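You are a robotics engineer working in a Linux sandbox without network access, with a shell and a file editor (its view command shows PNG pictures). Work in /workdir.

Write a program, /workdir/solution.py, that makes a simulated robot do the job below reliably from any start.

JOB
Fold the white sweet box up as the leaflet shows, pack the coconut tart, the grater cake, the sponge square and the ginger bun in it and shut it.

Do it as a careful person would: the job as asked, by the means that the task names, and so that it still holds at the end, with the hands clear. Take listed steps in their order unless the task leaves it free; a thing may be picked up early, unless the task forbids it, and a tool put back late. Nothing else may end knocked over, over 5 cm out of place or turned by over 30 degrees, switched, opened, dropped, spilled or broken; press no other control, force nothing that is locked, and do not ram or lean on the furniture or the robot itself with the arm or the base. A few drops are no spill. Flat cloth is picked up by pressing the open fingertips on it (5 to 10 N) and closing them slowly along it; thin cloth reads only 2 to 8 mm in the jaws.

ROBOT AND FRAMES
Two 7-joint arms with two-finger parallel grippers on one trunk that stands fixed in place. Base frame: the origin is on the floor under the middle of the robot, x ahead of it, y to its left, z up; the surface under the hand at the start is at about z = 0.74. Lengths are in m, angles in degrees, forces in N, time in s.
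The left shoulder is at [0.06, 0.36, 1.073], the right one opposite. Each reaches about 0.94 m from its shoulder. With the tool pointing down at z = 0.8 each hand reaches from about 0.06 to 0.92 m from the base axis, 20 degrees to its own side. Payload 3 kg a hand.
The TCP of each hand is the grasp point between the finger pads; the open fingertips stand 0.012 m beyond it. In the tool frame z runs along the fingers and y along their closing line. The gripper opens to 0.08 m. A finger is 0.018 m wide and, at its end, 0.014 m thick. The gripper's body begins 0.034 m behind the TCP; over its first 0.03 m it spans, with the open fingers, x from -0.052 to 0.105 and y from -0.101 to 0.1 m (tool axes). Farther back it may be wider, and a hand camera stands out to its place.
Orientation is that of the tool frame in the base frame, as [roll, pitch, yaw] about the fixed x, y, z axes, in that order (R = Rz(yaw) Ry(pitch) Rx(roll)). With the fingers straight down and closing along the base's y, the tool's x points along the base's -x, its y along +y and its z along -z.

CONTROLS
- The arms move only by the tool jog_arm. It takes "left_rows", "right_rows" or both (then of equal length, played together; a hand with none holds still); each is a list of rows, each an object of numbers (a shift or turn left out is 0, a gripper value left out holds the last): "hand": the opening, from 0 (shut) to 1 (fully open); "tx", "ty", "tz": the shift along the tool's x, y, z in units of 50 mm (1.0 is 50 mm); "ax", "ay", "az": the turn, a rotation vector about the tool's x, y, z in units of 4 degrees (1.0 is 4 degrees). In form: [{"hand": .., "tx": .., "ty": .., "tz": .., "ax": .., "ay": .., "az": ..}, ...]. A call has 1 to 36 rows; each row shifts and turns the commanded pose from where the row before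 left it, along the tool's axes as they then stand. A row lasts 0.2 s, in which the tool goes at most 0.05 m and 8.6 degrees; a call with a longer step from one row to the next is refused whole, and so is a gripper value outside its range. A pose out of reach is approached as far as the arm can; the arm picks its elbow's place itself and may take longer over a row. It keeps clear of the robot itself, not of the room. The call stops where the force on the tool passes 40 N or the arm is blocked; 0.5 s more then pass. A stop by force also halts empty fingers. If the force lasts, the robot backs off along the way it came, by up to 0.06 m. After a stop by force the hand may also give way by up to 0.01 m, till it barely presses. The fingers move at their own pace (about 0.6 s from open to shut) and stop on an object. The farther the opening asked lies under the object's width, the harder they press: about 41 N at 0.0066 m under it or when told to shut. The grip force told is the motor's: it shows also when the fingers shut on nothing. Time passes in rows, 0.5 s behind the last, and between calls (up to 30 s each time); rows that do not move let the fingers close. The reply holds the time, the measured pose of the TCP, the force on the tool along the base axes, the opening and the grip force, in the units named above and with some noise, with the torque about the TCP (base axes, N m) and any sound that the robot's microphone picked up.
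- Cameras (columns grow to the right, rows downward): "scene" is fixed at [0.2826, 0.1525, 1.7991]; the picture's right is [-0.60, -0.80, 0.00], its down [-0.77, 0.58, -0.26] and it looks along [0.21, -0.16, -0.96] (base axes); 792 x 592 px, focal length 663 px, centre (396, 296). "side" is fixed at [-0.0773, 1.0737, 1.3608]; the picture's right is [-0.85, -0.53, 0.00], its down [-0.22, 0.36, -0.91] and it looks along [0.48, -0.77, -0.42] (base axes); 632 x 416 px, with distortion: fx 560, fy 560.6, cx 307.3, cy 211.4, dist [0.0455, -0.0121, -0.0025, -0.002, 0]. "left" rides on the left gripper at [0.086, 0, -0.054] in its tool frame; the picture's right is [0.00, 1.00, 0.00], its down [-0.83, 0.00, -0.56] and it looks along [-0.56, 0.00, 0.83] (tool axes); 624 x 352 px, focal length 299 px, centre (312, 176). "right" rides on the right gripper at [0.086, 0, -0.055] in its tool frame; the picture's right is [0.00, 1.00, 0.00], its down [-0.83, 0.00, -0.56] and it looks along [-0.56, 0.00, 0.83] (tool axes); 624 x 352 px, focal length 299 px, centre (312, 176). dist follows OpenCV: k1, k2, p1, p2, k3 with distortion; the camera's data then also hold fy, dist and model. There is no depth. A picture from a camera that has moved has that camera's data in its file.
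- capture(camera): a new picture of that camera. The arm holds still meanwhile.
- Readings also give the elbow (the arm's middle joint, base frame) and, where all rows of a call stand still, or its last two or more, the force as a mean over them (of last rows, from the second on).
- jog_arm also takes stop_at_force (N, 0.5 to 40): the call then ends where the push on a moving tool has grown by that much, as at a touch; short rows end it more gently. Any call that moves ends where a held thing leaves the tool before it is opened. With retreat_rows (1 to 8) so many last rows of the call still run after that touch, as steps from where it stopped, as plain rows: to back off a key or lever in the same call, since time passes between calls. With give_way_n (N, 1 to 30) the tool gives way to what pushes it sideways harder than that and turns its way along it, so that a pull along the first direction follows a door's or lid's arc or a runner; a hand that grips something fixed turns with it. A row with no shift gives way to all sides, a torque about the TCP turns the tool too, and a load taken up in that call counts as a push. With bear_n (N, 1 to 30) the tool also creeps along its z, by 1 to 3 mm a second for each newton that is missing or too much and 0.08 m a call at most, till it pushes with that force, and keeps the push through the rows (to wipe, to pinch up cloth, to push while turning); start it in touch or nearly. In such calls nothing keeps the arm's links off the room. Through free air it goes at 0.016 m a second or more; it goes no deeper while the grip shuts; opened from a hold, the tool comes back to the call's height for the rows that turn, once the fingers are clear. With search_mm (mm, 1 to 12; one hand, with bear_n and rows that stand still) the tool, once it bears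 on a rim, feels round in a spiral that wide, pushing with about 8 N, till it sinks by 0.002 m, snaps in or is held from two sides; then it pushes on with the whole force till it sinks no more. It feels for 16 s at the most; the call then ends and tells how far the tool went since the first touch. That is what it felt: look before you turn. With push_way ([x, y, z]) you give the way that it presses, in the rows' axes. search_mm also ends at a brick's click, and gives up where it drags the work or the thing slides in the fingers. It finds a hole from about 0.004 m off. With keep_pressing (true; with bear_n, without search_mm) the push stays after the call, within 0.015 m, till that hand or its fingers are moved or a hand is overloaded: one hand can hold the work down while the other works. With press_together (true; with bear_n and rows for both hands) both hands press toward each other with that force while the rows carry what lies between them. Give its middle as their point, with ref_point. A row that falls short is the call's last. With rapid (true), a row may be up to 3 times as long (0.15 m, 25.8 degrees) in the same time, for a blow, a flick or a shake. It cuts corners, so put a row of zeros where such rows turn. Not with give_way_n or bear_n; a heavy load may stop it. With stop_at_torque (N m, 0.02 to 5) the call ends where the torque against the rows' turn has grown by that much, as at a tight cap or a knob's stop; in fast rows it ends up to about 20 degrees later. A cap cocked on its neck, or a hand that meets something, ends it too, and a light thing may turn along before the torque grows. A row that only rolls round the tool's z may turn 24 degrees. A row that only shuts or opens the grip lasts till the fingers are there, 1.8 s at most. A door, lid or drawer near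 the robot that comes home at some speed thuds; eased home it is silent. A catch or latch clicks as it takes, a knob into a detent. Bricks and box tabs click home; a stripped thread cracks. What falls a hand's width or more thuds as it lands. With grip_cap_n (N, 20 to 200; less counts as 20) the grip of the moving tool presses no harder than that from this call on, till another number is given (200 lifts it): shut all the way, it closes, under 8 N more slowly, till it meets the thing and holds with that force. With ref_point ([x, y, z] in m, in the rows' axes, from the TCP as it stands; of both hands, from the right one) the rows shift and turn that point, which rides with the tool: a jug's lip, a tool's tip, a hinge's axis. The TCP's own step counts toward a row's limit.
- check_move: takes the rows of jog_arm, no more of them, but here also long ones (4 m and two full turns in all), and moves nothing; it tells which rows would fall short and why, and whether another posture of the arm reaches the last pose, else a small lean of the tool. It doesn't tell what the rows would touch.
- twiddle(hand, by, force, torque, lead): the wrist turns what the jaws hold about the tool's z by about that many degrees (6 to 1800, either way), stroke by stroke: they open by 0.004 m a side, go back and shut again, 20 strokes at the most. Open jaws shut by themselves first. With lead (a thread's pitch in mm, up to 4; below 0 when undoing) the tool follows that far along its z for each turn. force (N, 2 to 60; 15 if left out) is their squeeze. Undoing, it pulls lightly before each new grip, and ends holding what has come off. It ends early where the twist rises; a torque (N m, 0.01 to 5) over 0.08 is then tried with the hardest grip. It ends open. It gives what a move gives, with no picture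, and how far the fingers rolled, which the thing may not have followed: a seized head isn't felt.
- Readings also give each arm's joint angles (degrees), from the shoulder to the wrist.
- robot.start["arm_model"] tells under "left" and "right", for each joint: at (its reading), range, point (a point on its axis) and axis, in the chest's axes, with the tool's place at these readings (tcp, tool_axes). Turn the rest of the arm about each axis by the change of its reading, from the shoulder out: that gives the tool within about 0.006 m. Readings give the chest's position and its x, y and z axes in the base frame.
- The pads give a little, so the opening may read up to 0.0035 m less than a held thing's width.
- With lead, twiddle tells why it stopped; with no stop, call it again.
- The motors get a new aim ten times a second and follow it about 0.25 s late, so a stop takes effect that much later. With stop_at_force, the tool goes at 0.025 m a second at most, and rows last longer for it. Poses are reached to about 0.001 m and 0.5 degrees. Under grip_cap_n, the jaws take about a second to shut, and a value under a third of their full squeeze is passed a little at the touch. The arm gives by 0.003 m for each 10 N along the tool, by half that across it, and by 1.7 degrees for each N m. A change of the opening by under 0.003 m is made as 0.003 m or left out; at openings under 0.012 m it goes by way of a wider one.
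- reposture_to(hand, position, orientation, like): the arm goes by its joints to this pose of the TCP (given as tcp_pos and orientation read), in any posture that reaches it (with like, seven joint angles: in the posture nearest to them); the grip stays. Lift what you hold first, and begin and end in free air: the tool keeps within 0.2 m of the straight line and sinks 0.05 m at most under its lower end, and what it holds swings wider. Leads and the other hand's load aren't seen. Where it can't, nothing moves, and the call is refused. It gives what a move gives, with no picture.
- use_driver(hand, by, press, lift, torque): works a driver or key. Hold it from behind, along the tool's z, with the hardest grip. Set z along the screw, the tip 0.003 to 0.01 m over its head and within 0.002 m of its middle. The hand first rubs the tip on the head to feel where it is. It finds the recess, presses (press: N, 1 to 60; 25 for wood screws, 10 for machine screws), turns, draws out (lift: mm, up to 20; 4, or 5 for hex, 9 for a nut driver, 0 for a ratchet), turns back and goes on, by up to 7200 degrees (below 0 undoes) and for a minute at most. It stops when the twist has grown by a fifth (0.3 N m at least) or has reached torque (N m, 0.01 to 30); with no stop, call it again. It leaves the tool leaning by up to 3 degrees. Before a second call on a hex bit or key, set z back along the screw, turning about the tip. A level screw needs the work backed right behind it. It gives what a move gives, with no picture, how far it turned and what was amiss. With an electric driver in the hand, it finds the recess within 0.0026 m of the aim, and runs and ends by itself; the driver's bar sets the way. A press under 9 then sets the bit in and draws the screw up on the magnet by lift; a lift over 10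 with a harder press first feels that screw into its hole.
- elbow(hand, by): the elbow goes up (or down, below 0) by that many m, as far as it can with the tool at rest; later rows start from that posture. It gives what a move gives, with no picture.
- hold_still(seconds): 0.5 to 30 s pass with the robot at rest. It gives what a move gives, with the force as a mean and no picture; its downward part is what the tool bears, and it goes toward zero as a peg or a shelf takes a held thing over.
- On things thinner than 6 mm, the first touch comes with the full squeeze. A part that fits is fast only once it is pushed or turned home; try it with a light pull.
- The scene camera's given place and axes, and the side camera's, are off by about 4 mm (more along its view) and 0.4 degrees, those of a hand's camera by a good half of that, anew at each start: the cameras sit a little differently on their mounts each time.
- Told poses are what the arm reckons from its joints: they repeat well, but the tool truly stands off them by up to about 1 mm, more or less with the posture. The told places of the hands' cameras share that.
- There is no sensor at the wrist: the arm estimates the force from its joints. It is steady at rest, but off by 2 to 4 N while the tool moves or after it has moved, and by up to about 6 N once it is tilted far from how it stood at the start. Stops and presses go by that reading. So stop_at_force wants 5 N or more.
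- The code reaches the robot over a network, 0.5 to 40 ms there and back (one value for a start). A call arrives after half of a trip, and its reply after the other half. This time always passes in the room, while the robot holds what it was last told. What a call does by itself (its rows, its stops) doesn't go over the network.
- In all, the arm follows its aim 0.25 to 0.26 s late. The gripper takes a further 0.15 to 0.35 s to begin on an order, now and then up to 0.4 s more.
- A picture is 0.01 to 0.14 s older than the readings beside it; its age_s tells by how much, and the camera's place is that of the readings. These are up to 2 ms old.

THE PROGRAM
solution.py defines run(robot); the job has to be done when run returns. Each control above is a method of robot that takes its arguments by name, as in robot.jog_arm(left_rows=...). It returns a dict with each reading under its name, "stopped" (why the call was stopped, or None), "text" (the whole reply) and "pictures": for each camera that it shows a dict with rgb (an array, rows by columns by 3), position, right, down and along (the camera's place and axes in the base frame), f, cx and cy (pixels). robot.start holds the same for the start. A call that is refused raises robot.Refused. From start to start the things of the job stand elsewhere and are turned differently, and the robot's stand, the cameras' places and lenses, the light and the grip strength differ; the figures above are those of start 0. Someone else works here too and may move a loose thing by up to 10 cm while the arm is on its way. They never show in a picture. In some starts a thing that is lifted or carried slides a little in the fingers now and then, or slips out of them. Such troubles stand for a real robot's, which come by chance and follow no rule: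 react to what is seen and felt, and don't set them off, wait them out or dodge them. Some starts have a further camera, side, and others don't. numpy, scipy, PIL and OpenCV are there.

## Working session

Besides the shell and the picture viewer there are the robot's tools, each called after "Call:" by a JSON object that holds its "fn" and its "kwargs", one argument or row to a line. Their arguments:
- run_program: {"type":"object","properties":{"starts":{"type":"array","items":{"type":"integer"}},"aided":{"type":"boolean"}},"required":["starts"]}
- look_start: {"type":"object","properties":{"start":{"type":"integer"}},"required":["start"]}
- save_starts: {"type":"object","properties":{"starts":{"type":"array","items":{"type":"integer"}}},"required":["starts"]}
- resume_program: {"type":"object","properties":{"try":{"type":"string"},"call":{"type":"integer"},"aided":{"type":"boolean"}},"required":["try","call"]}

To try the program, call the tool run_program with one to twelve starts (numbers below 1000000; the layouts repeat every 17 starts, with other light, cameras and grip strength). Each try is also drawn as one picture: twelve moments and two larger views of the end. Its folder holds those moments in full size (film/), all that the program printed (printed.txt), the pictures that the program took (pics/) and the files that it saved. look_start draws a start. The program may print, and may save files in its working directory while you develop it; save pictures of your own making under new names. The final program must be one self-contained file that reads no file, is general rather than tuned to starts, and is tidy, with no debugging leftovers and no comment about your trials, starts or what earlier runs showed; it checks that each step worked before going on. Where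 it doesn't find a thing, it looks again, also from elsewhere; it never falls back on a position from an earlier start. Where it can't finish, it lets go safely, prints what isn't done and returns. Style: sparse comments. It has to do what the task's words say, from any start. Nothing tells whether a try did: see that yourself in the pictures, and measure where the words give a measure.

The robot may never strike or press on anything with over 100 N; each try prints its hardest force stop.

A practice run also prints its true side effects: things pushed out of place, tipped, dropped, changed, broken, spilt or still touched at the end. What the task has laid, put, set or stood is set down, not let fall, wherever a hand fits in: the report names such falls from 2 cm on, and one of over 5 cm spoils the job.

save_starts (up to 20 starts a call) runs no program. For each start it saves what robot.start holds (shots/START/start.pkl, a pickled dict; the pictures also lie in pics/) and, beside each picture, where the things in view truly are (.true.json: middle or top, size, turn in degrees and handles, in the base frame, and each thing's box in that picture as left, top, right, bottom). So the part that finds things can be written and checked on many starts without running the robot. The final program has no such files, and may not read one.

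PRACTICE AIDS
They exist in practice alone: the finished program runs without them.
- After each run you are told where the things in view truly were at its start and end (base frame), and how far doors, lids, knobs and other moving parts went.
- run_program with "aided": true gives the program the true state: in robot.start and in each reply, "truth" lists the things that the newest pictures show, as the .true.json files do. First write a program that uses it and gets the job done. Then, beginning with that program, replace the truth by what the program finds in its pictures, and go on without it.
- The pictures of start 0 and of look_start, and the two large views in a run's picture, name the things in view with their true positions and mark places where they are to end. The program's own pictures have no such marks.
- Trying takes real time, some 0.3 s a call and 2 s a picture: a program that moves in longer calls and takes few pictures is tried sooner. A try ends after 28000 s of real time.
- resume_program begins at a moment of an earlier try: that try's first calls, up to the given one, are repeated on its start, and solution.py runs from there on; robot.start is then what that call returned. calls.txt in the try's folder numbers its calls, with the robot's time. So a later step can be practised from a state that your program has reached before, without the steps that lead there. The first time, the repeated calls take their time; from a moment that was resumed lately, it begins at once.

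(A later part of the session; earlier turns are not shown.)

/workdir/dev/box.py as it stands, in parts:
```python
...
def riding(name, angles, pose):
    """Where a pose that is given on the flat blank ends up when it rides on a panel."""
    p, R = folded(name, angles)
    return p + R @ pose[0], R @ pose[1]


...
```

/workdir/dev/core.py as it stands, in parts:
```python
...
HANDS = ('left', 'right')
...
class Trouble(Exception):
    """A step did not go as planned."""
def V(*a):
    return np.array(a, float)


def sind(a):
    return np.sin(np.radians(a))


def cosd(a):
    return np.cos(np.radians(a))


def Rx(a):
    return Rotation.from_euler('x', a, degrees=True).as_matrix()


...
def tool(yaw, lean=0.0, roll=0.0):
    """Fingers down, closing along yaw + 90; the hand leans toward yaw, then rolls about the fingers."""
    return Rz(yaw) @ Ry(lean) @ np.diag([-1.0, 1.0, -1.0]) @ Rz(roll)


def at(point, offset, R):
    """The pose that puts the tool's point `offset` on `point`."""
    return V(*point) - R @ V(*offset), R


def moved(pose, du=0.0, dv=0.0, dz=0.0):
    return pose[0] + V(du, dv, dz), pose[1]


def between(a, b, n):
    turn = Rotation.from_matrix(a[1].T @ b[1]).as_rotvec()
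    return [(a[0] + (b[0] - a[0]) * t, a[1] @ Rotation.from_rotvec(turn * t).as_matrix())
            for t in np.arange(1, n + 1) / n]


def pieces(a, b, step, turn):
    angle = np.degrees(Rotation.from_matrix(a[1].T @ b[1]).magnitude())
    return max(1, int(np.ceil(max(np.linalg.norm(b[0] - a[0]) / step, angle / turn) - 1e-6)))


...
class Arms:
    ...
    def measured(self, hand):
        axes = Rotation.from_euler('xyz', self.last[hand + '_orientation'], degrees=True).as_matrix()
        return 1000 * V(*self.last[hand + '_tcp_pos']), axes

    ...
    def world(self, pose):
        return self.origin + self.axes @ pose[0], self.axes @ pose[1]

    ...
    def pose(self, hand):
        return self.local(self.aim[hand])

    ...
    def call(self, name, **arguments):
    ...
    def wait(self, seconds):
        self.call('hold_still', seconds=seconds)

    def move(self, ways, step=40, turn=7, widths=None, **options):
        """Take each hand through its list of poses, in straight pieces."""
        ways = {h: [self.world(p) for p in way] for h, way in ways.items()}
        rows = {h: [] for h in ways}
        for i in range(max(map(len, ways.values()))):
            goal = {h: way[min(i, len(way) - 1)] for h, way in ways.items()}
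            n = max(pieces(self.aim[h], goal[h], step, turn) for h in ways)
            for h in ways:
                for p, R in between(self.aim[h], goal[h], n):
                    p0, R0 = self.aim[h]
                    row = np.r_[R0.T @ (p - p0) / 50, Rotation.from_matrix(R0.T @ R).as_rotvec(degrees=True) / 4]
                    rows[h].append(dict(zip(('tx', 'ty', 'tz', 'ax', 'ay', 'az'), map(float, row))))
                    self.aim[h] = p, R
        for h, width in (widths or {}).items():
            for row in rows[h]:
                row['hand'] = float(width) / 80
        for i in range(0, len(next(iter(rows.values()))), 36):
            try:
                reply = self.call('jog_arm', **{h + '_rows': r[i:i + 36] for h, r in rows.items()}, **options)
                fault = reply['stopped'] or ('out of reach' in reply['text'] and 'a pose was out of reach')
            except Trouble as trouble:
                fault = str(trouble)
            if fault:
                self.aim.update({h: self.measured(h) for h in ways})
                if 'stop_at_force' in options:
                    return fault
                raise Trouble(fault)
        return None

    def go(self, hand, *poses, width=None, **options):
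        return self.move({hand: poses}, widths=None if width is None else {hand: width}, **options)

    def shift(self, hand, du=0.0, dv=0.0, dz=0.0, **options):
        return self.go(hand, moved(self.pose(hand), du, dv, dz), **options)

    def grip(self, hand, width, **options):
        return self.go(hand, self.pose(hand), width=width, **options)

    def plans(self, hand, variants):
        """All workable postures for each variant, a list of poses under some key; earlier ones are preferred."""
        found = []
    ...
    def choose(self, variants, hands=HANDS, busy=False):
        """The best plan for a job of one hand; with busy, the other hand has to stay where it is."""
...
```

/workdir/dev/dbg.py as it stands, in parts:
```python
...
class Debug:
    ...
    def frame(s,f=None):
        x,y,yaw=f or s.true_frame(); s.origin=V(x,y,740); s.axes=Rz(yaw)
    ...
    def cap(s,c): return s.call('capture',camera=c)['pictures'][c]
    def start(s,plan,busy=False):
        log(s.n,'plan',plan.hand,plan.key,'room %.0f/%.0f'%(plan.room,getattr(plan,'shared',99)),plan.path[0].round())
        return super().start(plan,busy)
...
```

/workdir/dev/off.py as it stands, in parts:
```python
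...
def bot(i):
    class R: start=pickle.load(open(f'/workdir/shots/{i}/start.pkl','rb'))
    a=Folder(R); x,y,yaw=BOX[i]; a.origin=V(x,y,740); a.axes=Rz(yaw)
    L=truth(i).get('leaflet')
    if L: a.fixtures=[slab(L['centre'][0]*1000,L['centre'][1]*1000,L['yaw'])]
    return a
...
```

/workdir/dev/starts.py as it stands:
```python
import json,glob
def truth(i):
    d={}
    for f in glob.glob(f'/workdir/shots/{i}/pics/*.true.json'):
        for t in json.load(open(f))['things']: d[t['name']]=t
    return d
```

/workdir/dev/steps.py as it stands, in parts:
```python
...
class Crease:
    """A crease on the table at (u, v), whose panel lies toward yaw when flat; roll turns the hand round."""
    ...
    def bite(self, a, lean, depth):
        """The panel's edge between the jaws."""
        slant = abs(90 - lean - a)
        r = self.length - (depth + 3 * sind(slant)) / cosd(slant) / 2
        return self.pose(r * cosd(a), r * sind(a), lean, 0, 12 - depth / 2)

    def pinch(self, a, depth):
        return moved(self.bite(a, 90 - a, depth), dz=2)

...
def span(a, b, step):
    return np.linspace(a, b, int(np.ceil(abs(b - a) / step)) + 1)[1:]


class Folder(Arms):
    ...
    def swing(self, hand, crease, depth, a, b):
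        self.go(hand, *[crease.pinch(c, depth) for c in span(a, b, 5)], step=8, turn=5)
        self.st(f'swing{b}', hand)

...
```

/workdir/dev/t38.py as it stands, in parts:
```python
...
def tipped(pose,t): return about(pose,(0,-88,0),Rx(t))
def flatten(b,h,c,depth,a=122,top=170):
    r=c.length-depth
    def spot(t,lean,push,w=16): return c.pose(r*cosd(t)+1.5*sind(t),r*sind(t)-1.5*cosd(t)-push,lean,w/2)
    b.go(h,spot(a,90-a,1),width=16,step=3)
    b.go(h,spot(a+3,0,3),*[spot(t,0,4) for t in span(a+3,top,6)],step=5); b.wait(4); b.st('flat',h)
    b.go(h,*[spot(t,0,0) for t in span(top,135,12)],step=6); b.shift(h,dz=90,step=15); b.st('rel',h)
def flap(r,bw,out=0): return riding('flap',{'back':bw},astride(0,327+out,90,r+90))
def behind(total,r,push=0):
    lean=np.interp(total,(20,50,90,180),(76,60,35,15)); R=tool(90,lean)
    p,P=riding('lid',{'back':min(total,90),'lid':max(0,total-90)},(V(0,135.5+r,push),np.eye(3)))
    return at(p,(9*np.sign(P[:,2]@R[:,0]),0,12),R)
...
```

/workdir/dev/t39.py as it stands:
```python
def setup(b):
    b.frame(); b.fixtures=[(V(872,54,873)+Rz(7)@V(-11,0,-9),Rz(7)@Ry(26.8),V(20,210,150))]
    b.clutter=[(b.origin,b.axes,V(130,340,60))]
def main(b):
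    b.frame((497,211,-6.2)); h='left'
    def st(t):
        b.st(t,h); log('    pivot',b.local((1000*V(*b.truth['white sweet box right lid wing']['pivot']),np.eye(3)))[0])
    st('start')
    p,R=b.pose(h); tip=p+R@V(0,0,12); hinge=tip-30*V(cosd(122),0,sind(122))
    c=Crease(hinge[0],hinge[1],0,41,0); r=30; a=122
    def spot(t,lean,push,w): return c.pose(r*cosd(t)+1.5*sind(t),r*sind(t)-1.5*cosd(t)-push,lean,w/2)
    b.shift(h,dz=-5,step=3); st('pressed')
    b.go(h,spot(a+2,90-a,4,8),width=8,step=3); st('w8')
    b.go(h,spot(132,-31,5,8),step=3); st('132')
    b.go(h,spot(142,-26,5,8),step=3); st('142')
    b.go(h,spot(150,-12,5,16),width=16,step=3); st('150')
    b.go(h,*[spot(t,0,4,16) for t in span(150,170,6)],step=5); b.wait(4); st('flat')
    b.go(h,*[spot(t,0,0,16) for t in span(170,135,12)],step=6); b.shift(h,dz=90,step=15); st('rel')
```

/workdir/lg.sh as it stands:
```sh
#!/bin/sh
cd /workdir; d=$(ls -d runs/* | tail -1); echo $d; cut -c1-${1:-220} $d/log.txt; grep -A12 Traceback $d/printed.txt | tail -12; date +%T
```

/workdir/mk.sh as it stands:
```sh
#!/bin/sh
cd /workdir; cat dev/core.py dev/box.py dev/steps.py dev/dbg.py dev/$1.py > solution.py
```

```bash
cd /workdir && python - <<'E'
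s=open('dev/t38.py').read()
a=s.index('def flatten'); b=s.index('def flap')
s=s[:a]+'''def flatten(b,h,c,depth,a=122,top=170):
    r=c.length-depth
    def spot(t,lean,push,w=16): return c.pose(r*cosd(t)+1.5*sind(t),r*sind(t)-1.5*cosd(t)-push,lean,w/2)
    b.shift(h,dz=-5,step=3)
    b.go(h,spot(a+2,90-a,4,8),width=8,step=3)
    b.go(h,spot(132,-31,5,8),spot(142,-26,5,8),step=3)
    b.go(h,spot(150,-12,5),*[spot(t,0,4) for t in span(150,top,6)],width=16,step=4); b.wait(4); b.st('flat',h)
    b.go(h,*[spot(t,0,0) for t in span(top,135,12)],step=6); b.shift(h,dz=90,step=15); b.st('rel',h)
'''+s[b:]
open('dev/t40.py','w').write(s)
s=open('dev/core.py').read()
old=s[s.index("    def move(self, ways"):s.index("    def go(self")]
new='''    def move(self, ways, step=40, turn=7, widths=None, **options):
        """Take each hand through its list of poses, in straight pieces."""
        ways = {h: [self.aim[h]] + [self.world(p) for p in way] for h, way in ways.items()}
        path = []
        for i in range(1, max(map(len, ways.values()))):
            legs = [(way[min(i - 1, len(way) - 1)], way[min(i, len(way) - 1)]) for way in ways.values()]
            n = max(pieces(*leg, step, turn) for leg in legs)
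            path += [dict(zip(ways, poses)) for poses in zip(*[between(*leg, n) for leg in legs])]
        for _ in range(3):
            fault = None
            while path and not fault:
                fault = self.jog(path[:36], widths or {}, options)
                path = path if fault else path[36:]
            if not fault or 'left the tool' not in fault:
                break
            path = self.remainder(path)
        if fault and 'stop_at_force' not in options:
            raise Trouble(fault)
        return fault

    def remainder(self, path):
        """What is left of a path from where the hands have stopped."""
        left = [sum(pieces(self.aim[h], pose, 0.1, 0.1) for h, pose in poses.items()) for poses in path[:36]]
        return path[min(int(np.argmin(left)) + 1, len(path) - 1):]

    def jog(self, path, widths, options):
        rows = {h + '_rows': [] for h in path[0]}
        for poses in path:
            for h, (p, R) in poses.items():
                p0, R0 = self.aim[h]
                row = np.r_[R0.T @ (p - p0) / 50, Rotation.from_matrix(R0.T @ R).as_rotvec(degrees=True) / 4]
                row = dict(zip(('tx', 'ty', 'tz', 'ax', 'ay', 'az'), map(float, row)))
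                rows[h + '_rows'].append({**row, 'hand': float(widths[h]) / 80} if h in widths else row)
                self.aim[h] = p, R
        try:
            reply = self.call('jog_arm', **rows, **options)
            fault = reply['stopped'] or ('out of reach' in reply['text'] and 'a pose was out of reach')
        except Trouble as trouble:
            fault = str(trouble)
        if fault:
            self.aim.update({h: self.measured(h) for h in path[0]})
        return fault

'''
open('dev/core.py','w').write(s.replace(old,new))
E
./mk.sh t40
```

```text
(no output)
```

Call:
{"fn": "resume_program", "kwargs": {
  "try": "053_start3",
  "call": 180,
  "aided": true
}}

```text
start 3: the program ran to its end; ended at 376 s after 36 calls; force stops 0; side effects: sweet box front is still touched; sweet box inner is still touched; picture: runs/065_start3/film.png
truly, at the start (base frame, m): white sweet box middle [0.5, 0.208, 0.741], turned -7.0 degrees; coconut tart middle [0.635, -0.133, 0.762], turned 162.0 degrees; white sweet box inside top [0.501, 0.21, 0.743], turned -7.0 degrees; grater cake middle [0.609, -0.211, 0.762], turned 166.0 degrees; sponge square middle [0.583, -0.288, 0.762], turned 157.0 degrees; ginger bun middle [0.557, -0.366, 0.762], turned 162.0 degrees; cooling board middle [0.596, -0.249, 0.746], turned 162.0 degrees; white sweet box right side middle [0.606, 0.195, 0.741], turned to 0.0 degrees (shut 90.0, open 0.0); white sweet box right back ear middle [0.62, 0.304, 0.741], turned to 0.0 degrees (shut 90.0, open 0.0); white sweet box right front ear middle [0.592, 0.083, 0.741], turned to -0.0 degrees (shut 90.0, open 0.0); leaflet middle [0.872, 0.054, 0.873], turned -83.0 degrees; white sweet box back wall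 middle [0.514, 0.318, 0.741], turned to -0.0 degrees (shut 90.0, open 0.0); white sweet box front wall middle [0.486, 0.098, 0.741], turned to -0.0 degrees (shut 90.0, open 0.0); white sweet box wall top middle [0.483, 0.07, 0.741], turned to -0.0 degrees (shut 90.0, open 0.0); white sweet box right lid wing middle [0.623, 0.415, 0.741], turned to 0.0 degrees (shut 90.0, open 0.0); white sweet box inner wall middle [0.48, 0.043, 0.741], turned to 0.0 degrees (shut 90.0, open 0.0)
truly, at the end (base frame, m): white sweet box middle [0.497, 0.211, 0.742], turned -6.0 degrees; coconut tart middle [0.635, -0.133, 0.762], turned 162.0 degrees; white sweet box inside top [0.497, 0.212, 0.744], turned -6.0 degrees; grater cake middle [0.609, -0.211, 0.762], turned 166.0 degrees; sponge square middle [0.583, -0.288, 0.762], turned 157.0 degrees; ginger bun middle [0.557, -0.366, 0.762], turned 162.0 degrees; white sweet box wall top middle [0.488, 0.127, 0.792], turned to 79.8 degrees (shut 90.0, open 0.0); white sweet box inner wall middle [0.489, 0.131, 0.768], turned to 100.7 degrees (shut 90.0, open 0.0); white sweet box front wall middle [0.488, 0.124, 0.767], turned to 89.6 degrees (shut 90.0, open 0.0); white sweet box right front ear middle [0.541, 0.122, 0.767], turned to 89.6 degrees (shut 90.0, open 0.0); white sweet box left front ear middle [0.436, 0.133, 0.767], turned to 89.6 degrees (shut 90.0, open 0.0); white sweet box right lid wing middle [0.592, 0.421, 0.765], turned to 99.9 degrees (shut 90.0, open 0.0); white sweet box right side middle [0.578, 0.202, 0.767], turned to 88.8 degrees (shut 90.0, open 0.0); white sweet box left side middle [0.415, 0.219, 0.767], turned to 88.8 degrees (shut 90.0, open 0.0); white sweet box lid middle [0.519, 0.427, 0.746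], turned to 4.3 degrees (shut 90.0, open 0.0); white sweet box lid flap middle [0.529, 0.527, 0.755], turned to 8.2 degrees (shut 90.0, open 0.0)
truly, parts that move: white sweet box right side turns from 90 (shut) to 0 (open) degrees: 0 at the start, 0 to 89 on the way, 88.8 at the end; white sweet box right back ear turns from 90 (shut) to 0 (open) degrees: 0 at the start, 0 to 82.3 on the way, 82.2 at the end; white sweet box right front ear turns from 90 (shut) to 0 (open) degrees: -0 at the start, -0 to 90 on the way, 89.6 at the end; white sweet box back wall turns from 90 (shut) to 0 (open) degrees: -0 at the start, -2.7 to -0 on the way, -2.7 at the end; white sweet box front wall turns from 90 (shut) to 0 (open) degrees: -0 at the start, -0 to 90.5 on the way, 89.6 at the end; white sweet box wall top turns from 90 (shut) to 0 (open) degrees: -0 at the start, -0 to 81.9 on the way, 79.8 at the end; white sweet box right lid wing turns from 90 (shut) to 0 (open) degrees: 0 at the start, 0 to 172 on the way, 99.9 at the end; white sweet box inner wall turns from 90 (shut) to 0 (open) degrees: 0 at the start, 0 to 101.3 on the way, 100.7 at the end
```

```bash
cd /workdir && ./lg.sh 260 | sed -E 's/([LR][BFS]|WT|IW|FW)\??=[0-9]* //g'
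```

```text
runs/065_start3
2 plan right (20, 0) room 59/28 [ 50.  33.  -0. 111. -35.  29. -94.]
7 plan left 180 room 28/28 [ -99.   88.   79.  100.  -21.   91. -192.]
15 up l[ -0.   83.8 259.6] e[-0.   1.8 -0.4] F[ 1.7  2.4 -2. ] w2.0/43 r[  0.8 -83.2  39.8] e[0.6 0.3 1.3] F[3.8 0.6 3.1] w9.2/44 BW?=-3 LID=36 FL=-5 box[0.9 1.1 5. ] -6 t2
16 up BW?=-3 LID=36 FL=-5 box[0.9 1.1 5. ] -6 t2
17 back BW?=-3 LID=22 FL=-4 box[ 1.1 -0.9  1. ] -6 t0
18 straight BW?=-3 LID=9 FL=-3 box[ 0.8 -8.  28. ] -6 t18
20 let go BW?=-3 LID=10 FL=8 box[ 0.6 -6.  30. ] -6 t19
21 down BW?=-3 LID?=10 FL=8 box[2.  0.2 1. ] -6 t0
21 plan left 0 room 43/99 [-56.  52.  68.  98. -50.  94. -68.]
25 astride l[105.  231.2  51.6] e[ 0.4  0.4 -0.7] F[0.4 1.  0.7] w39.9/0 BW?=-3 LID=10 FL=8 box[ 0.1 -1.  14. ] -6 t7
26 shut l[103.8 229.4  51.7] e[-0.7 -1.4 -0.6] F[-2.8 -1.9  1.7] w2.6/44 BW?=-3 LID=14 FL=8 RW=60 box[ 3.1 -0.7 12. ] -7 t6
27 down l[ 95.  236.5  41.8] e[0.3 1.5 0.2] F[1.3 2.  1.8] w2.0/44 r[  0.2 -83.4  40.2] e[0.  0.1 0.7] F[ 3.9 -0.8  1.6] w9.2/44 BW?=-3 LID=-4 FL=8 RW=62 box[0. 0. 4.] -6 t1
28 swing122 l[ 55.  235.6  40. ] e[0.3 0.6 0.9] F[4.9 0.2 0.7] w2.0/44 BW?=-3 LID=-3 FL=8 RW=121 box[-0.1  1.   4. ] -6 t1
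33 flat l[ 40.2 234.9  18.2] e[ 0.5 -0.1  2. ] F[2.  2.6 6.3] w16.5/0 BW?=-3 FL=8 RW=172 box[-1.1  0.9  2. ] -5 t0
35 rel l[ 48.  235.6 126.7] e[-0.9  0.6  0.9] F[ 1.1  0.5 -0.1] w16.5/0 BW?=-3 LID=4 FL=8 RW=100 box[-0.1  1.   2. ] -6 t0
35 plan left 180 room 20/99 [-138.   50.  102.  167.  -96.   36.  -52.]
35 REFUSED reposture_to was refused: it found no way there; nothing moved
TROUBLE reposture_to was refused: it found no way there; nothing moved
35 halt l[ 48.  235.6 126.7] e[0. 0. 0.] F[ 1.1  0.5 -0.1] w16.5/0 r[  0.2 -83.2  39.9] e[0.  0.3 0.4] F[ 2.7  2.  -1.7] w9.2/44 BW?=-3 LID=4 FL=8 RW=100 box[-0.1  1.   2. ] -6 t0
08:40:27
```

```bash
cd /workdir && cat dev/off.py; tail -5 runs/065_start3/calls.txt | cut -c1-400
```

```text
import sys,pickle,time,json; sys.path.insert(0,'/workdir/dev')
from starts import truth
exec(open('/workdir/dev/core.py').read()); exec(open("/workdir/dev/box.py").read()); exec(open("/workdir/dev/steps.py").read())
np.set_printoptions(suppress=True, precision=1, linewidth=200)
BOX=[(533,143,5),(382,224,-16),(517,191,50),(500,208,-7),(650,253,14),(615,233,-31),(603,341,6),(593,156,24),(594,172,26),(636,156,10),(635,219,5),(574,115,11),(570,195,19),(597,219,11),(564,172,41),(601,178,-2),(609,234,-19)]
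def slab(x,y,yaw):
    Z=Rz(yaw+90); return (V(x,y,873)+Z@V(-29+18,0,-9),Z@Ry(26.8),V(20,210,150))
def bot(i):
    class R: start=pickle.load(open(f'/workdir/shots/{i}/start.pkl','rb'))
    a=Folder(R); x,y,yaw=BOX[i]; a.origin=V(x,y,740); a.axes=Rz(yaw)
    L=truth(i).get('leaflet')
    if L: a.fixtures=[slab(L['centre'][0]*1000,L['centre'][1]*1000,L['yaw'])]
    return a
def pair(name,holder,hs,ws,idx=range(17)):
    out=[]
    for i in idx:
        try: h,w=bot(i).choose_pair(holder,hs,ws); out.append(f'{i}:{h.shared:.0f}{h.key[2:] if isinstance(h.key,tuple) else h.key}{w.key}'.replace(' ',''))
        except Trouble: out.append(f'{i}:--')
    print(name,' '.join(out),flush=True)
def single(name,ws,hands=HANDS):
    out=[]
    for i in range(17):
        try: p=bot(i).choose(ws,hands); out.append(f'{i}:{p.hand[0]}{p.room:.0f}/{p.key}'.replace(' ',''))
        except Trouble: out.append(f'{i}:--')
    print(name,' '.join(out),flush=True)
211 365.6 s jog_arm
212 367.5 s jog_arm
213 372.0 s hold_still
214 373.8 s jog_arm
215 375.5 s jog_arm
```

View /workdir/runs/065_start3/film.png

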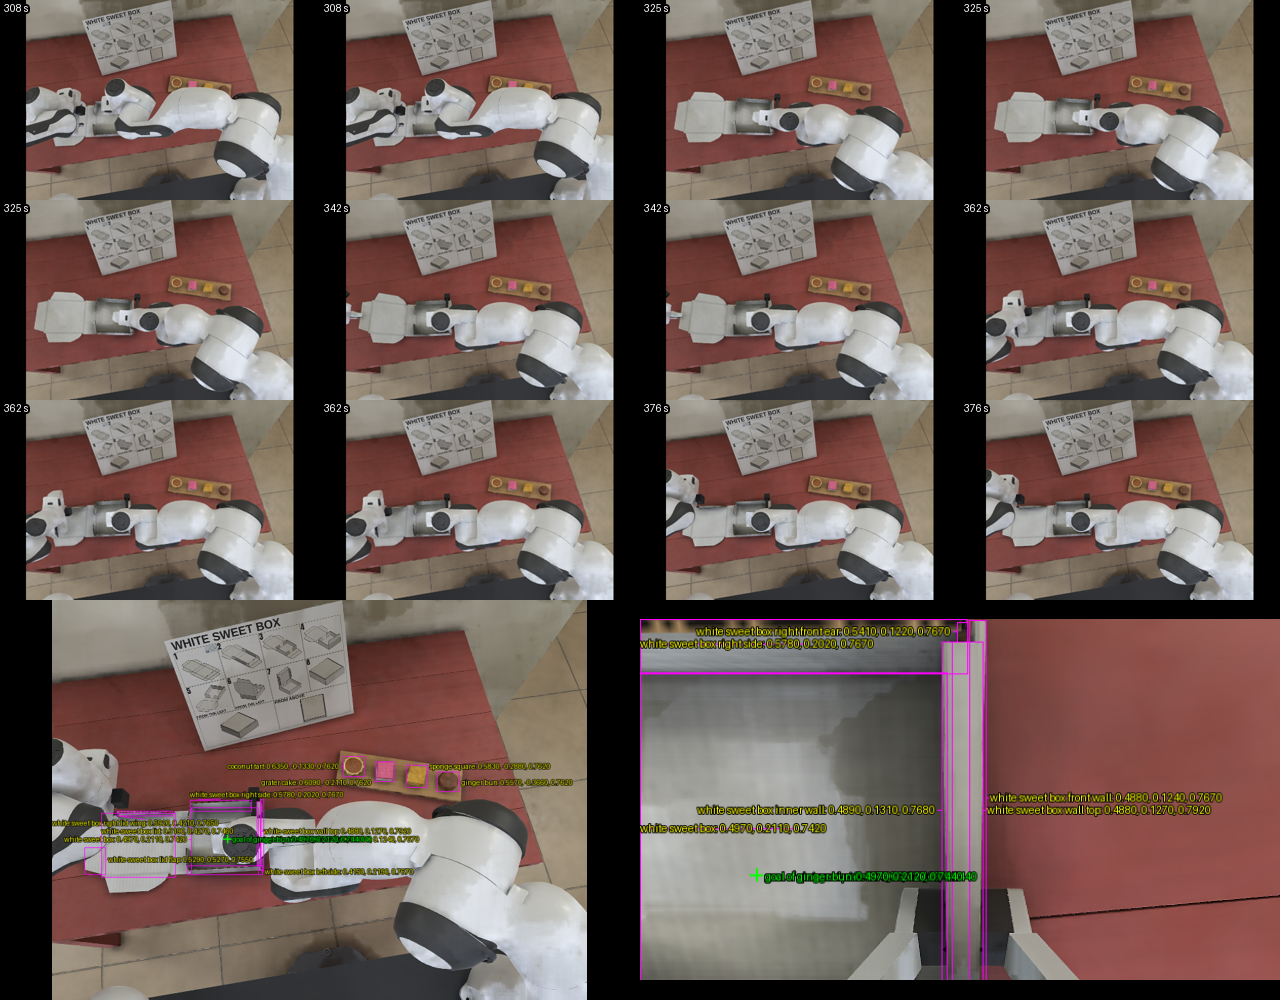

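```bash
cd /workdir && cat > /tmp/o1.py <<'E'
exec(open('/workdir/dev/off.py').read())
def about(pose,point,R): return V(*point)+R@(pose[0]-V(*point)),R@pose[1]
def tipped(pose,t): return about(pose,(0,-88,0),Rx(t))
b=bot(3); b.origin=V(497,211,740)
W=lambda r: Crease(-77,235,180,41,r)
for name,lean in (('lean25',25),('lean10',10)):
  for p in b.plans('left',{r:[moved(tipped(c.bite(0,lean,11),8),dz=100),tipped(c.bite(0,lean,11),8),c.pinch(90-lean,11),c.pinch(122,11),c.pose(-30,5,0)] for r in (0,180) for c in [W(r)]}):
    print(name,p.key,round(p.room),p.path[0].round(),p.path[:,3].max().round(),p.path.min(0).round(),p.path.max(0).round())
E
python /tmp/o1.py
```

```text
lean25 180 25 [-131.   43.   93.  164. -104.   29.  -45.] 164.0 [-131.   41.   54.  125. -132.   26.  -71.] [-66.  53.  93. 164. -49.  74. -27.]
lean10 0 37 [ 12.  -8. -30. 163. -31.  14.  94.] 163.0 [-49.  -8. -30. 127. -44.  -9.  94.] [ 12.  32.  31. 163. -26.  61. 103.]
lean10 0 38 [ 18.  -9. -36. 163. -34.  14.  96.] 163.0 [-36.  -9. -36. 128. -34.  -9.  83.] [ 18.  29.  19. 163. -12.  58.  96.]
lean10 0 35 [ 39. -12. -60. 161. -46.  17. 105.] 163.0 [-31. -12. -60. 128. -46.  -9.  69.] [ 39.  27.  12. 163.   5.  56. 105.]
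lean10 0 50 [ 98.  27. -97. 160.  58.  23.  31.] 160.0 [ 32.  17. -97. 127.  27.   5.   1.] [ 98.  42. -34. 160.  88.  60.  54.]
lean10 180 25 [-117.   50.   94.  157.  -83.   52.  -55.] 157.0 [-117.   48.   61.  124. -102.   40.  -67.] [-72.  55.  94. 157. -55.  79. -42.]
lean10 180 25 [ -35.   -8.   23.  164.   -5.   11. -104.] 164.0 [ -58.   -8.    1.  127.  -86.   -2. -104.] [-26.  35.  39. 164.  -5.  63. -37.]
lean10 180 25 [-16.  -7.   1. 164. -17.  12. -96.] 164.0 [-56.  -7. -21. 127. -78.  -4. -96.] [ -4.  34.  38. 164. -17.  62. -42.]
lean10 180 25 [-10.  -7.  -6. 164. -20.  12. -94.] 164.0 [-55.  -7. -27. 127. -69.  -7. -94.] [  4.  34.  37. 164. -20.  62. -49.]
lean10 180 25 [ -3.  -8. -13. 163. -24.  13. -92.] 163.0 [-54.  -8. -30. 127. -58.  -8. -92.] [  8.  33.  36. 163. -24.  62. -59.]
lean10 180 25 [  8.  -8. -26. 163. -29.  13. -88.] 163.0 [-50.  -8. -28. 127. -46.  -9. -88.] [ 10.  32.  33. 163. -29.  61. -76.]
lean10 180 25 [ 15.  -8. -33. 163. -32.  14. -85.] 163.0 [-43.  -8. -33. 128. -38.  -9. -91.] [ 15.  30.  26. 163. -20.  59. -81.]
lean10 180 25 [ 37. -12. -58. 161. -45.  17. -76.] 163.0 [ -31.  -12.  -58.  128.  -45.   -9. -111.] [ 37.  27.  12. 163.   5.  56. -76.]
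lean10 180 25 [ 38. -12. -59. 161. -46.  17. -76.] 163.0 [ -31.  -12.  -59.  128.  -46.   -9. -111.] [ 38.  27.  12. 163.   5.  56. -76.]
```

```bash
cd /workdir && python - <<'E'
s=open('dev/t40.py').read()
a=s.index('def main')
s=s[:a]+'''def main(b):
    setup(b); b.frame((497,210,-6.2)); h='left'
    g=b.pose('right')
    def tip(t): b.go('right',tipped(moved(g,dz=1 if t else -1),t),turn=4)
    b.go('right',tipped(moved(g,dz=4),4),tipped(moved(g,du=70,dz=4),4),moved(g,du=70,dz=-1),step=15); b.origin=b.origin+b.axes@V(70,0,0); b.clutter=[(b.origin,b.axes,V(130,340,60))]
    b.cap('side'); b.st('moved','right')
    for u,v,yaw,L in ((-77,235,180,41),(0,298,90,40)):
        W=lambda r: Crease(u,v,yaw,L,r)
        work=b.choose({r:[moved(tipped(c.bite(0,25,11),8),dz=90),tipped(c.bite(0,25,11),8),c.pinch(65,11),c.pinch(122,11),c.pose(-30,5,0)] for r in (0,180) for c in [W(r)]},(h,),True)
        b.start(work,True); c=W(work.key); b.grip(h,40); tip(8)
        p=tipped(c.bite(0,25,11),8); o=c.axes[:,0]*3
        b.go(h,moved(p,o[0],o[1],60),moved(p,*o),p,step=15); b.st('astride',h)
        b.grip(h,0); b.st('shut',h)
        b.move({'right':[g],h:[c.pinch(65,11)]},step=6,turn=2); b.st('down',*HANDS)
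        b.swing(h,c,11,65,122); flatten(b,h,c,11)
    b.cap('side')
    work=b.choose({0:[moved(behind(24,140),dv=60,dz=-10),behind(24,140),behind(55,140),behind(92,140)]},(h,),True)
    b.start(work,True); b.grip(h,0); tip(18); b.go(h,moved(behind(24,140),dz=-10)); b.st('under',h); tip(0); b.st('on',h)
    b.go(h,*[behind(t,140) for t in span(24,104,6)]); b.wait(3); b.st('raised',*HANDS); b.cap('side')
    b.go(h,*[behind(t,140) for t in span(104,36,8)]); b.st('rest'); b.cap('side'); b.st('rest')
'''
open('dev/t41.py','w').write(s)
E
./mk.sh t41
```

```text
(no output)
```

Call:
{"fn": "resume_program", "kwargs": {
  "try": "065_start3",
  "call": 215,
  "aided": true
}}

```text
start 3: the program ran to its end; ended at 390 s after 10 calls; force stops 1, the hardest at 42 N; side effects: sweet box front is still touched; sweet box inner is still touched; sweet box left dust is still touched; picture: runs/066_start3/film.png
truly, at the start (base frame, m): white sweet box middle [0.5, 0.208, 0.741], turned -7.0 degrees; coconut tart middle [0.635, -0.133, 0.762], turned 162.0 degrees; white sweet box inside top [0.501, 0.21, 0.743], turned -7.0 degrees; grater cake middle [0.609, -0.211, 0.762], turned 166.0 degrees; sponge square middle [0.583, -0.288, 0.762], turned 157.0 degrees; ginger bun middle [0.557, -0.366, 0.762], turned 162.0 degrees; cooling board middle [0.596, -0.249, 0.746], turned 162.0 degrees; white sweet box right side middle [0.606, 0.195, 0.741], turned to 0.0 degrees (shut 90.0, open 0.0); white sweet box right back ear middle [0.62, 0.304, 0.741], turned to 0.0 degrees (shut 90.0, open 0.0); white sweet box right front ear middle [0.592, 0.083, 0.741], turned to -0.0 degrees (shut 90.0, open 0.0); leaflet middle [0.872, 0.054, 0.873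], turned -83.0 degrees; white sweet box back wall middle [0.514, 0.318, 0.741], turned to -0.0 degrees (shut 90.0, open 0.0); white sweet box front wall middle [0.486, 0.098, 0.741], turned to -0.0 degrees (shut 90.0, open 0.0); white sweet box wall top middle [0.483, 0.07, 0.741], turned to -0.0 degrees (shut 90.0, open 0.0); white sweet box right lid wing middle [0.623, 0.415, 0.741], turned to 0.0 degrees (shut 90.0, open 0.0); white sweet box inner wall middle [0.48, 0.043, 0.741], turned to 0.0 degrees (shut 90.0, open 0.0)
truly, at the end (base frame, m): white sweet box middle [0.573, 0.201, 0.743], turned -9.0 degrees; coconut tart middle [0.635, -0.133, 0.762], turned 162.0 degrees; white sweet box inside top [0.573, 0.203, 0.745], turned -9.0 degrees; grater cake middle [0.609, -0.211, 0.762], turned 166.0 degrees; sponge square middle [0.583, -0.288, 0.762], turned 157.0 degrees; ginger bun middle [0.557, -0.366, 0.762], turned 162.0 degrees; white sweet box wall top middle [0.561, 0.119, 0.793], turned to 79.5 degrees (shut 90.0, open 0.0); white sweet box inner wall middle [0.561, 0.122, 0.769], turned to 100.9 degrees (shut 90.0, open 0.0); white sweet box front wall middle [0.56, 0.115, 0.768], turned to 89.7 degrees (shut 90.0, open 0.0); white sweet box left lid wing middle [0.533, 0.43, 0.76], turned to 99.1 degrees (shut 90.0, open 0.0); white sweet box right front ear middle [0.613, 0.111, 0.768], turned to 89.6 degrees (shut 90.0, open 0.0); white sweet box left front ear middle [0.508, 0.126, 0.768], turned to 89.6 degrees (shut 90.0, open 0.0); white sweet box lid middle [0.606, 0.416, 0.742], turned to 1.9 degrees (shut 90.0, open 0.0); white sweet box lid flap middle [0.621, 0.516, 0.744], turned to 8.5 degrees (shut 90.0, open 0.0); white sweet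 box right side middle [0.654, 0.189, 0.768], turned to 88.8 degrees (shut 90.0, open 0.0); white sweet box left side middle [0.492, 0.213, 0.768], turned to 88.8 degrees (shut 90.0, open 0.0)
truly, parts that move: white sweet box right side turns from 90 (shut) to 0 (open) degrees: 0 at the start, 0 to 89 on the way, 88.8 at the end; white sweet box right back ear turns from 90 (shut) to 0 (open) degrees: 0 at the start, 0 to 82.3 on the way, 82.1 at the end; white sweet box right front ear turns from 90 (shut) to 0 (open) degrees: -0 at the start, -0 to 90 on the way, 89.6 at the end; white sweet box back wall turns from 90 (shut) to 0 (open) degrees: -0 at the start, -2.7 to -0 on the way, -2.7 at the end; white sweet box front wall turns from 90 (shut) to 0 (open) degrees: -0 at the start, -0 to 90.5 on the way, 89.7 at the end; white sweet box wall top turns from 90 (shut) to 0 (open) degrees: -0 at the start, -0 to 81.9 on the way, 79.5 at the end; white sweet box right lid wing turns from 90 (shut) to 0 (open) degrees: 0 at the start, 0 to 172 on the way, 99.8 at the end; white sweet box inner wall turns from 90 (shut) to 0 (open) degrees: 0 at the start, 0 to 101.3 on the way, 100.9 at the end
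```

```bash
cd /workdir && ./lg.sh 260 | sed -E 's/([LR][BFS]|WT|IW|FW)\??=[0-9]* //g'; ls runs/066*/pics
```

```text
runs/066_start3
2 moved r[  1.1 -82.3  39.8] e[0.6 0.8 1. ] F[1.6 2.3 2.3] w9.2/44 RW=100 LID=5 FL=8 box[1.2 1.7 2. ] -6 t0
2 plan left 180 room 25/99 [-108.   37.   82.  153. -103.   26.  -36.]
6 astride l[-104.9  231.2   52. ] e[-0.4  0.4 -0.3] F[3.3 1.6 0.7] w40.6/0 RW?=100 LID=5 FL=8 box[ 0.6 -1.4 15. ] -6 t8
7 shut l[-105.2  231.6   52.1] e[-0.7  0.7 -0.2] F[1.4 2.9 0.5] w5.0/45 RW?=100 LID=7 FL=8 LW=13 box[ 4.8 -2.9 13. ] -8 t7
8 down l[-95.  237.4  40.7] e[-0.2  2.4 -0.9] F[-1.4  4.2  1.3] w2.6/44 r[  3.  -84.9  40.5] e[ 2.5 -1.8  0.7] F[ 5.8 -0.8  0.3] w9.2/44 RW?=100 LID=-5 FL=8 LW=37 box[ 6.6 -1.7  3. ] -9 t1
9 swing122 l[-50.8 235.9  50.2] e[ 4.   0.9 11.1] F[ 0.1  1.6 29. ] w2.3/45 RW?=100 FL=8 LW=94 box[ 6.5 -0.7  3. ] -9 t0
10 jog_arm TEXT [] STOP stopped in row 2 (left hand): the force on the tool passed its limit at 42 N (the readings are from after the stop); the commanded pose is now the measured one
TROUBLE stopped in row 2 (left hand): the force on the tool passed its limit at 42 N (the readings are from after the stop); the commanded pose is now the measured one
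10 halt l[-48.7 235.6  50.2] e[0. 0. 0.] F[-1.4 -1.9  4.6] w2.3/44 r[  2.8 -84.2  41.3] e[ 2.3 -1.1  1.5] F[3.8 2.9 0.1] w9.2/44 RW?=100 LID=2 FL=8 LW=99 box[ 6.5 -0.7  3. ] -9 t0
08:43:21
265_side.json
265_side.png
```

```bash
cd /workdir && python - <<'E'
s=open('dev/t41.py').read()
a=s.index('def flatten'); b=s.index('def flap')
s=s[:a]+'''def flatten(b,h,c,depth,a=122,top=170):
    def spot(t,lean,push,w=16,r=c.length-11): return c.pose(r*cosd(t)+1.5*sind(t),r*sind(t)-1.5*cosd(t)-push,lean,w/2)
    r=c.length-depth
    b.shift(h,dz=-4,step=3); b.st('pressed',h)
    b.go(h,spot(a+2,90-a,3,8,r),width=8,step=3); b.st('w8',h)
    b.go(h,spot(132,-31,4,8,r+3),spot(142,-26,5,8),step=3); b.st('142',h)
    b.go(h,spot(150,-12,5),*[spot(t,0,4) for t in span(150,top,6)],width=16,step=4); b.wait(4); b.st('flat',h)
    b.go(h,*[spot(t,0,0) for t in span(top,135,12)],step=6); b.shift(h,dz=90,step=15); b.st('rel',h)
'''+s[b:]
a=s.index('def main')
s=s[:a]+'''def main(b):
    setup(b); b.frame((567.5,203,-6.2)); h='left'; b.clutter=[(b.origin,b.axes,V(130,340,60))]
    g=moved(b.pose('right'),dz=0)
    def tip(t): b.go('right',tipped(moved(g,dz=1 if t else -1),t),turn=4)
    D=15
    for u,v,yaw,L in ((-77,235,180,41),(0,298,90,40)):
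        W=lambda r: Crease(u,v,yaw,L,r)
        work=b.choose({r:[c.pose(35,130,0),c.pinch(70,D),c.pinch(122,D),c.pose(-30,5,0)] for r in (0,180) for c in [W(r)]},(h,),True)
        b.start(work,True); c=W(work.key); b.grip(h,50); tip(12)
        p=c.pinch(70,D); o=c.axes[:,0]
        def out(d,dz): return moved(p,*(o*d+V(0,0,dz)))
        b.go(h,out(16,70),out(16,0),step=15); b.st('astride',h)
        b.go(h,out(8,0),step=4); b.st('edge',h)
        b.go(h,out(4,0),width=28,step=3); b.st('half',h)
        b.move({'right':[g],h:[p]},step=6,turn=4,widths={h:0}); b.wait(0.5); b.st('down',*HANDS)
        b.swing(h,c,D,70,122); flatten(b,h,c,D)
    b.cap('side')
    work=b.choose({0:[moved(behind(24,140),dv=60,dz=-10),behind(24,140),behind(55,140),behind(92,140)]},(h,),True)
    b.start(work,True); b.grip(h,0); tip(18); b.go(h,moved(behind(24,140),dz=-10)); b.st('under',h); tip(0); b.st('on',h)
    b.go(h,*[behind(t,140) for t in span(24,104,6)]); b.wait(3); b.st('raised',*HANDS); b.cap('side')
    b.go(h,*[behind(t,140) for t in span(104,36,8)]); b.st('rest'); b.cap('side'); b.st('rest')
'''
open('dev/t42.py','w').write(s)
E
./mk.sh t42
```

```text
(no output)
```

Call:
{"fn": "resume_program", "kwargs": {
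  "try": "066_start3",
  "call": 217,
  "aided": true
}}

```text
start 3: the program ran to its end; ended at 453 s after 45 calls; force stops 0; side effects: sweet box front is still touched; sweet box inner is still touched; picture: runs/067_start3/film.png
truly, at the start (base frame, m): white sweet box middle [0.5, 0.208, 0.741], turned -7.0 degrees; coconut tart middle [0.635, -0.133, 0.762], turned 162.0 degrees; white sweet box inside top [0.501, 0.21, 0.743], turned -7.0 degrees; grater cake middle [0.609, -0.211, 0.762], turned 166.0 degrees; sponge square middle [0.583, -0.288, 0.762], turned 157.0 degrees; ginger bun middle [0.557, -0.366, 0.762], turned 162.0 degrees; cooling board middle [0.596, -0.249, 0.746], turned 162.0 degrees; white sweet box right side middle [0.606, 0.195, 0.741], turned to 0.0 degrees (shut 90.0, open 0.0); white sweet box right back ear middle [0.62, 0.304, 0.741], turned to 0.0 degrees (shut 90.0, open 0.0); white sweet box right front ear middle [0.592, 0.083, 0.741], turned to -0.0 degrees (shut 90.0, open 0.0); leaflet middle [0.872, 0.054, 0.873], turned -83.0 degrees; white sweet box back wall middle [0.514, 0.318, 0.741], turned to -0.0 degrees (shut 90.0, open 0.0); white sweet box front wall middle [0.486, 0.098, 0.741], turned to -0.0 degrees (shut 90.0, open 0.0); white sweet box wall top middle [0.483, 0.07, 0.741], turned to -0.0 degrees (shut 90.0, open 0.0); white sweet box right lid wing middle [0.623, 0.415, 0.741], turned to 0.0 degrees (shut 90.0, open 0.0); white sweet box inner wall middle [0.48, 0.043, 0.741], turned to 0.0 degrees (shut 90.0, open 0.0)
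truly, at the end (base frame, m): white sweet box middle [0.567, 0.204, 0.742], turned -6.0 degrees; coconut tart middle [0.635, -0.133, 0.762], turned 162.0 degrees; white sweet box inside top [0.567, 0.205, 0.743], turned -6.0 degrees; grater cake middle [0.609, -0.211, 0.762], turned 166.0 degrees; sponge square middle [0.583, -0.288, 0.762], turned 157.0 degrees; ginger bun middle [0.557, -0.366, 0.762], turned 162.0 degrees; white sweet box wall top middle [0.558, 0.121, 0.791], turned to 79.7 degrees (shut 90.0, open 0.0); white sweet box inner wall middle [0.559, 0.124, 0.768], turned to 100.7 degrees (shut 90.0, open 0.0); white sweet box front wall middle [0.558, 0.117, 0.766], turned to 89.6 degrees (shut 90.0, open 0.0); white sweet box lid flap middle [0.592, 0.445, 0.881], turned to 100.1 degrees (shut 90.0, open 0.0); white sweet box right front ear middle [0.611, 0.115, 0.767], turned to 89.6 degrees (shut 90.0, open 0.0); white sweet box lid middle [0.587, 0.395, 0.818], turned to 3.8 degrees (shut 90.0, open 0.0); white sweet box right lid wing middle [0.661, 0.378, 0.835], turned to 95.1 degrees (shut 90.0, open 0.0); white sweet box left lid wing middle [0.51, 0.394, 0.835], turned to 91.6 degrees (shut 90.0, open 0.0); white sweet box left side middle [0.485, 0.212, 0.766], turned to 88.8 degrees (shut 90.0, open 0.0); white sweet box right side middle [0.648, 0.195, 0.766], turned to 88.8 degrees (shut 90.0, open 0.0)
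truly, parts that move: white sweet box right side turns from 90 (shut) to 0 (open) degrees: 0 at the start, 0 to 88.8 on the way, 88.8 at the end; white sweet box right back ear turns from 90 (shut) to 0 (open) degrees: 0 at the start, 0 to 82.2 on the way, 82 at the end; white sweet box right front ear turns from 90 (shut) to 0 (open) degrees: -0 at the start, -0 to 90 on the way, 89.6 at the end; white sweet box back wall turns from 90 (shut) to 0 (open) degrees: -0 at the start, -14.8 to -0 on the way, -14.8 at the end; white sweet box front wall turns from 90 (shut) to 0 (open) degrees: -0 at the start, -0 to 90.5 on the way, 89.6 at the end; white sweet box wall top turns from 90 (shut) to 0 (open) degrees: -0 at the start, -0 to 80 on the way, 79.7 at the end; white sweet box right lid wing turns from 90 (shut) to 0 (open) degrees: 0 at the start, 0 to 99.9 on the way, 95.1 at the end; white sweet box inner wall turns from 90 (shut) to 0 (open) degrees: 0 at the start, 0 to 101.2 on the way, 100.7 at the end
```

```bash
cd /workdir && ./lg.sh 260 | sed -E 's/([LR][BFS]|WT|IW|FW)\??=[0-9]* //g'; ls runs/067*/pics
```

```text
runs/067_start3
0 plan left 0 room 52/99 [-45.   1.  33. 151.  -1.  29.  73.]
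5 astride l[-105.8  235.4   38.8] e[ 0.1  0.4 -0.4] F[0.  1.7 1.3] w50.5/0 LID=2 RW?=100 FL=8 BW=-14 box[-1.3 -2.2 20. ] -6 t12
6 edge l[-98.1 235.5  38.9] e[-0.1  0.5 -0.3] F[-0.1  1.   1.5] w50.5/0 LID=2 RW?=100 FL=8 BW=-14 box[-1.3 -2.2 20. ] -6 t12
7 half l[-94.5 236.4  39.3] e[-0.5  1.4  0.1] F[-0.9  2.4  1. ] w29.7/5 LID=2 RW?=100 FL=8 LW=12 BW=-15 box[ 2.9 -3.7 19. ] -7 t11
9 down l[-89.6 238.1  39.4] e[0.4 3.1 0.2] F[0.8 5.5 0.5] w2.3/44 r[  1.2 -85.5  39.8] e[ 0.9 -2.6  0.3] F[ 2.6 -3.5  3.8] w9.2/44 LID=-10 RW?=100 FL=8 LW=69 BW?=-15 box[ 0.7 -1.9  3. ] -6 t1
10 swing122 l[-57.6 237.8  34.7] e[-0.8  2.8 -1. ] F[-2.   4.9  0.6] w2.3/44 LID=-6 RW=100 FL=8 LW=121 BW?=-15 box[ 0.8 -2.9  2. ] -6 t0
11 pressed l[-57.3 237.3  33.5] e[-0.4  2.3  1.8] F[-1.5  4.1  6.9] w2.3/44 LID=-2 RW=99 FL=8 LW=122 BW?=-15 box[ 0.8 -2.9  2. ] -6 t0
12 w8 l[-53.8 235.2  29.4] e[0.1 0.2 0.4] F[-1.1 -0.2  2.5] w8.6/2 RW=95 FL=8 LW=118 BW?=-15 box[ 1.6 -0.8  2. ] -7 t0
13 142 l[-45.6 235.7  27. ] e[-0.2  0.7  1.8] F[-2.6 -1.1  6.8] w8.9/3 RW=95 FL=8 LW=130 BW?=-15 box[ 2.6 -0.7  2. ] -8 t0
15 flat l[-38.5 235.3  22.1] e[1.2 0.3 5.9] F[-2.6  0.6 14.6] w19.1/12 RW=95 FL=8 LW=157 BW?=-15 box[ 2.6 -0.7  2. ] -8 t0
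17 rel l[-48.3 235.5 125.4] e[ 0.5  0.5 -0.4] F[ 1.4  2.5 -1.1] w16.2/0 RW=95 FL=8 LW=92 BW?=-15 box[-0.5 -0.1  2. ] -6 t0
17 plan left 0 room 47/99 [-11.  19.  -7. 123.   4.  38. -27.]
21 astride l[  0.1 327.1  38.2] e[ 0.1  0.5 -0.1] F[1.2 1.  1.2] w50.2/0 LID=-2 RW=95 FL=8 LW=92 BW?=-15 box[-0.3 -2.  20. ] -6 t12
22 edge l[  0.3 319.4  37.9] e[ 0.3  0.7 -0.4] F[0.6 2.5 0.7] w50.2/0 LID=-2 RW=95 FL=8 LW=92 BW?=-15 box[-0.3 -2.  20. ] -6 t12
23 half l[ -0.1 316.1  38.6] e[-0.1  1.5  0.3] F[ 1.1  5.5 -0.6] w28.4/2 LID=-4 RW=95 FL=27 LW=92 BW?=-15 box[-0.1 -4.  19. ] -6 t11
25 down l[ -0.2 311.1  37.9] e[-0.2  0.4 -0.4] F[1.7 3.2 1.6] w2.3/44 r[  0.  -84.4  39.7] e[-0.3 -1.5  0.2] F[ 4.  -0.2  2.5] w9.2/43 RW=95 FL=69 LW=92 BW?=-15 box[-0.4 -1.   2. ] -6 t0
26 swing122 l[  0.3 279.2  35.7] e[0.3 0.8 0.8] F[ 2.9  0.9 -1.2] w2.3/44 RW=95 FL=121 LW=92 BW?=-15 box[-0.5 -0.1  2. ] -6 t0
27 pressed l[  0.4 278.7  33.7] e[0.4 0.3 2.8] F[ 0.8 -0.   5.8] w2.3/44 RW=95 FL=122 LW=92 BW?=-15 box[-0.5 -0.1  2. ] -6 t0
28 w8 l[  0.1 276.8  29. ] e[0.1 1.3 0.9] F[2.4 1.9 2.3] w8.9/2 RW=95 FL=124 LW=92 BW?=-15 box[-0.5 -0.1  2. ] -6 t0
29 142 l[  0.  269.2  25.1] e[0.  2.  0.5] F[1.  5.7 2.7] w9.9/7 RW=95 FL=143 LW=92 BW?=-15 box[-0.4 -1.   2. ] -6 t0
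31 flat l[  0.3 262.7  18.3] e[0.3 1.  2.3] F[-0.5  3.6  7.2] w16.2/2 RW=95 FL=172 LW=92 BW?=-15 box[-0.4 -1.   2. ] -6 t0
33 rel l[ -0.2 271.4 124.6] e[-0.2  0.8 -0.5] F[ 0.9 -0.7 -0.4] w15.8/0 RW=95 FL=100 LW=92 BW?=-15 box[-0.5 -0.1  2. ] -6 t0
34 plan left 0 room 2/99 [-37.  59.   4.  80.  46. 100.  32.]
39 under l[ -0.  273.6  61.8] e[-0.  -0.2  0.1] F[3.4 1.2 1.7] w0.0/34 RW=95 FL=100 LW=92 BW?=-15 box[ 0. -5. 29.] -6 t18
40 on l[ -0.  274.5  61.6] e[-0.   0.7 -0.1] F[3.4 1.1 1.1] w0.0/34 LID=10 RW=95 FL=100 LW=92 BW?=-15 box[-0.6  0.9  2. ] -6 t0
42 raised l[ -0.3  68.5 192.4] e[-0.3  0.4  0.3] F[ 1.6 -1.1  0.9] w0.0/34 r[ -0.4 -82.9  39.9] e[-0.8 -0.1  1.4] F[ 5.6 -0.1  3.4] w9.2/44 LID=26 RW=95 FL=100 LW=92 BW?=-15 box[-0.6  0.9  2. ] -6 t0
44 rest LID=4 RW=95 FL=100 LW=92 BW?=-15 box[-0.6  0.9  2. ] -6 t0
45 rest LID=4 RW=95 FL=100 LW=92 BW?=-15 box[-0.6  0.9  2. ] -6 t0
08:47:19
266_side.json
266_side.png
302_side.json
302_side.png
312_side.json
312_side.png
314_side.json
314_side.png
```

```bash
cd /workdir && python - <<'E'
s=open('dev/t42.py').read()
a=s.index('def main')
s=s[:a]+'''def main(b):
    setup(b); b.frame((567,204,-6.2)); h='left'; b.clutter=[(b.origin,b.axes,V(130,340,60)),(b.origin+b.axes@V(0,200,80),b.axes,V(85,110,80))]
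    b.grip('right',34); b.shift('right',dz=70)
    hs={0:[moved(g,dz=60),g] for g in [at((0,-88,51),(0,0,12),tool(-90,35,180))]}
    hold=b.choose(hs,('right',),True); b.start(hold,True); g=hold.poses[1]
    b.go('right',moved(g,dz=6),width=40); b.go('right',moved(g,dz=-4),step=3); b.st('hold','right')
    def beh(total,r,push=0):
        lean=np.interp(total,(20,50,90,180),(76,60,35,15)); R=tool(90,lean)
        lid=np.interp(total,(40,90,180),(4,20,90))
        p,P=riding('lid',{'back':total-lid,'lid':lid},(V(0,135.5+r,push),np.eye(3)))
        return at(p,(9*np.sign(P[:,2]@R[:,0]),0,12),R)
    b.go(h,*[beh(t,140) for t in span(36,130,6)]); b.st('130',*HANDS); b.cap('side')
    for t in (145,155,162,168,174,178,180):
        b.go(h,beh(t,np.interp(t,(130,180),(140,125))),step=6); b.st(str(t),*HANDS); b.cap('side')
    b.go(h,beh(180,125,2),step=2); b.wait(4); b.st('press',*HANDS)
    b.shift(h,dz=20,step=4); b.st('up20',h); b.cap('side'); b.shift(h,dz=100,step=10); b.st('up120',h); b.cap('side'); b.cap('right')
'''
open('dev/t43.py','w').write(s)
E
./mk.sh t43
```

```text
(no output)
```

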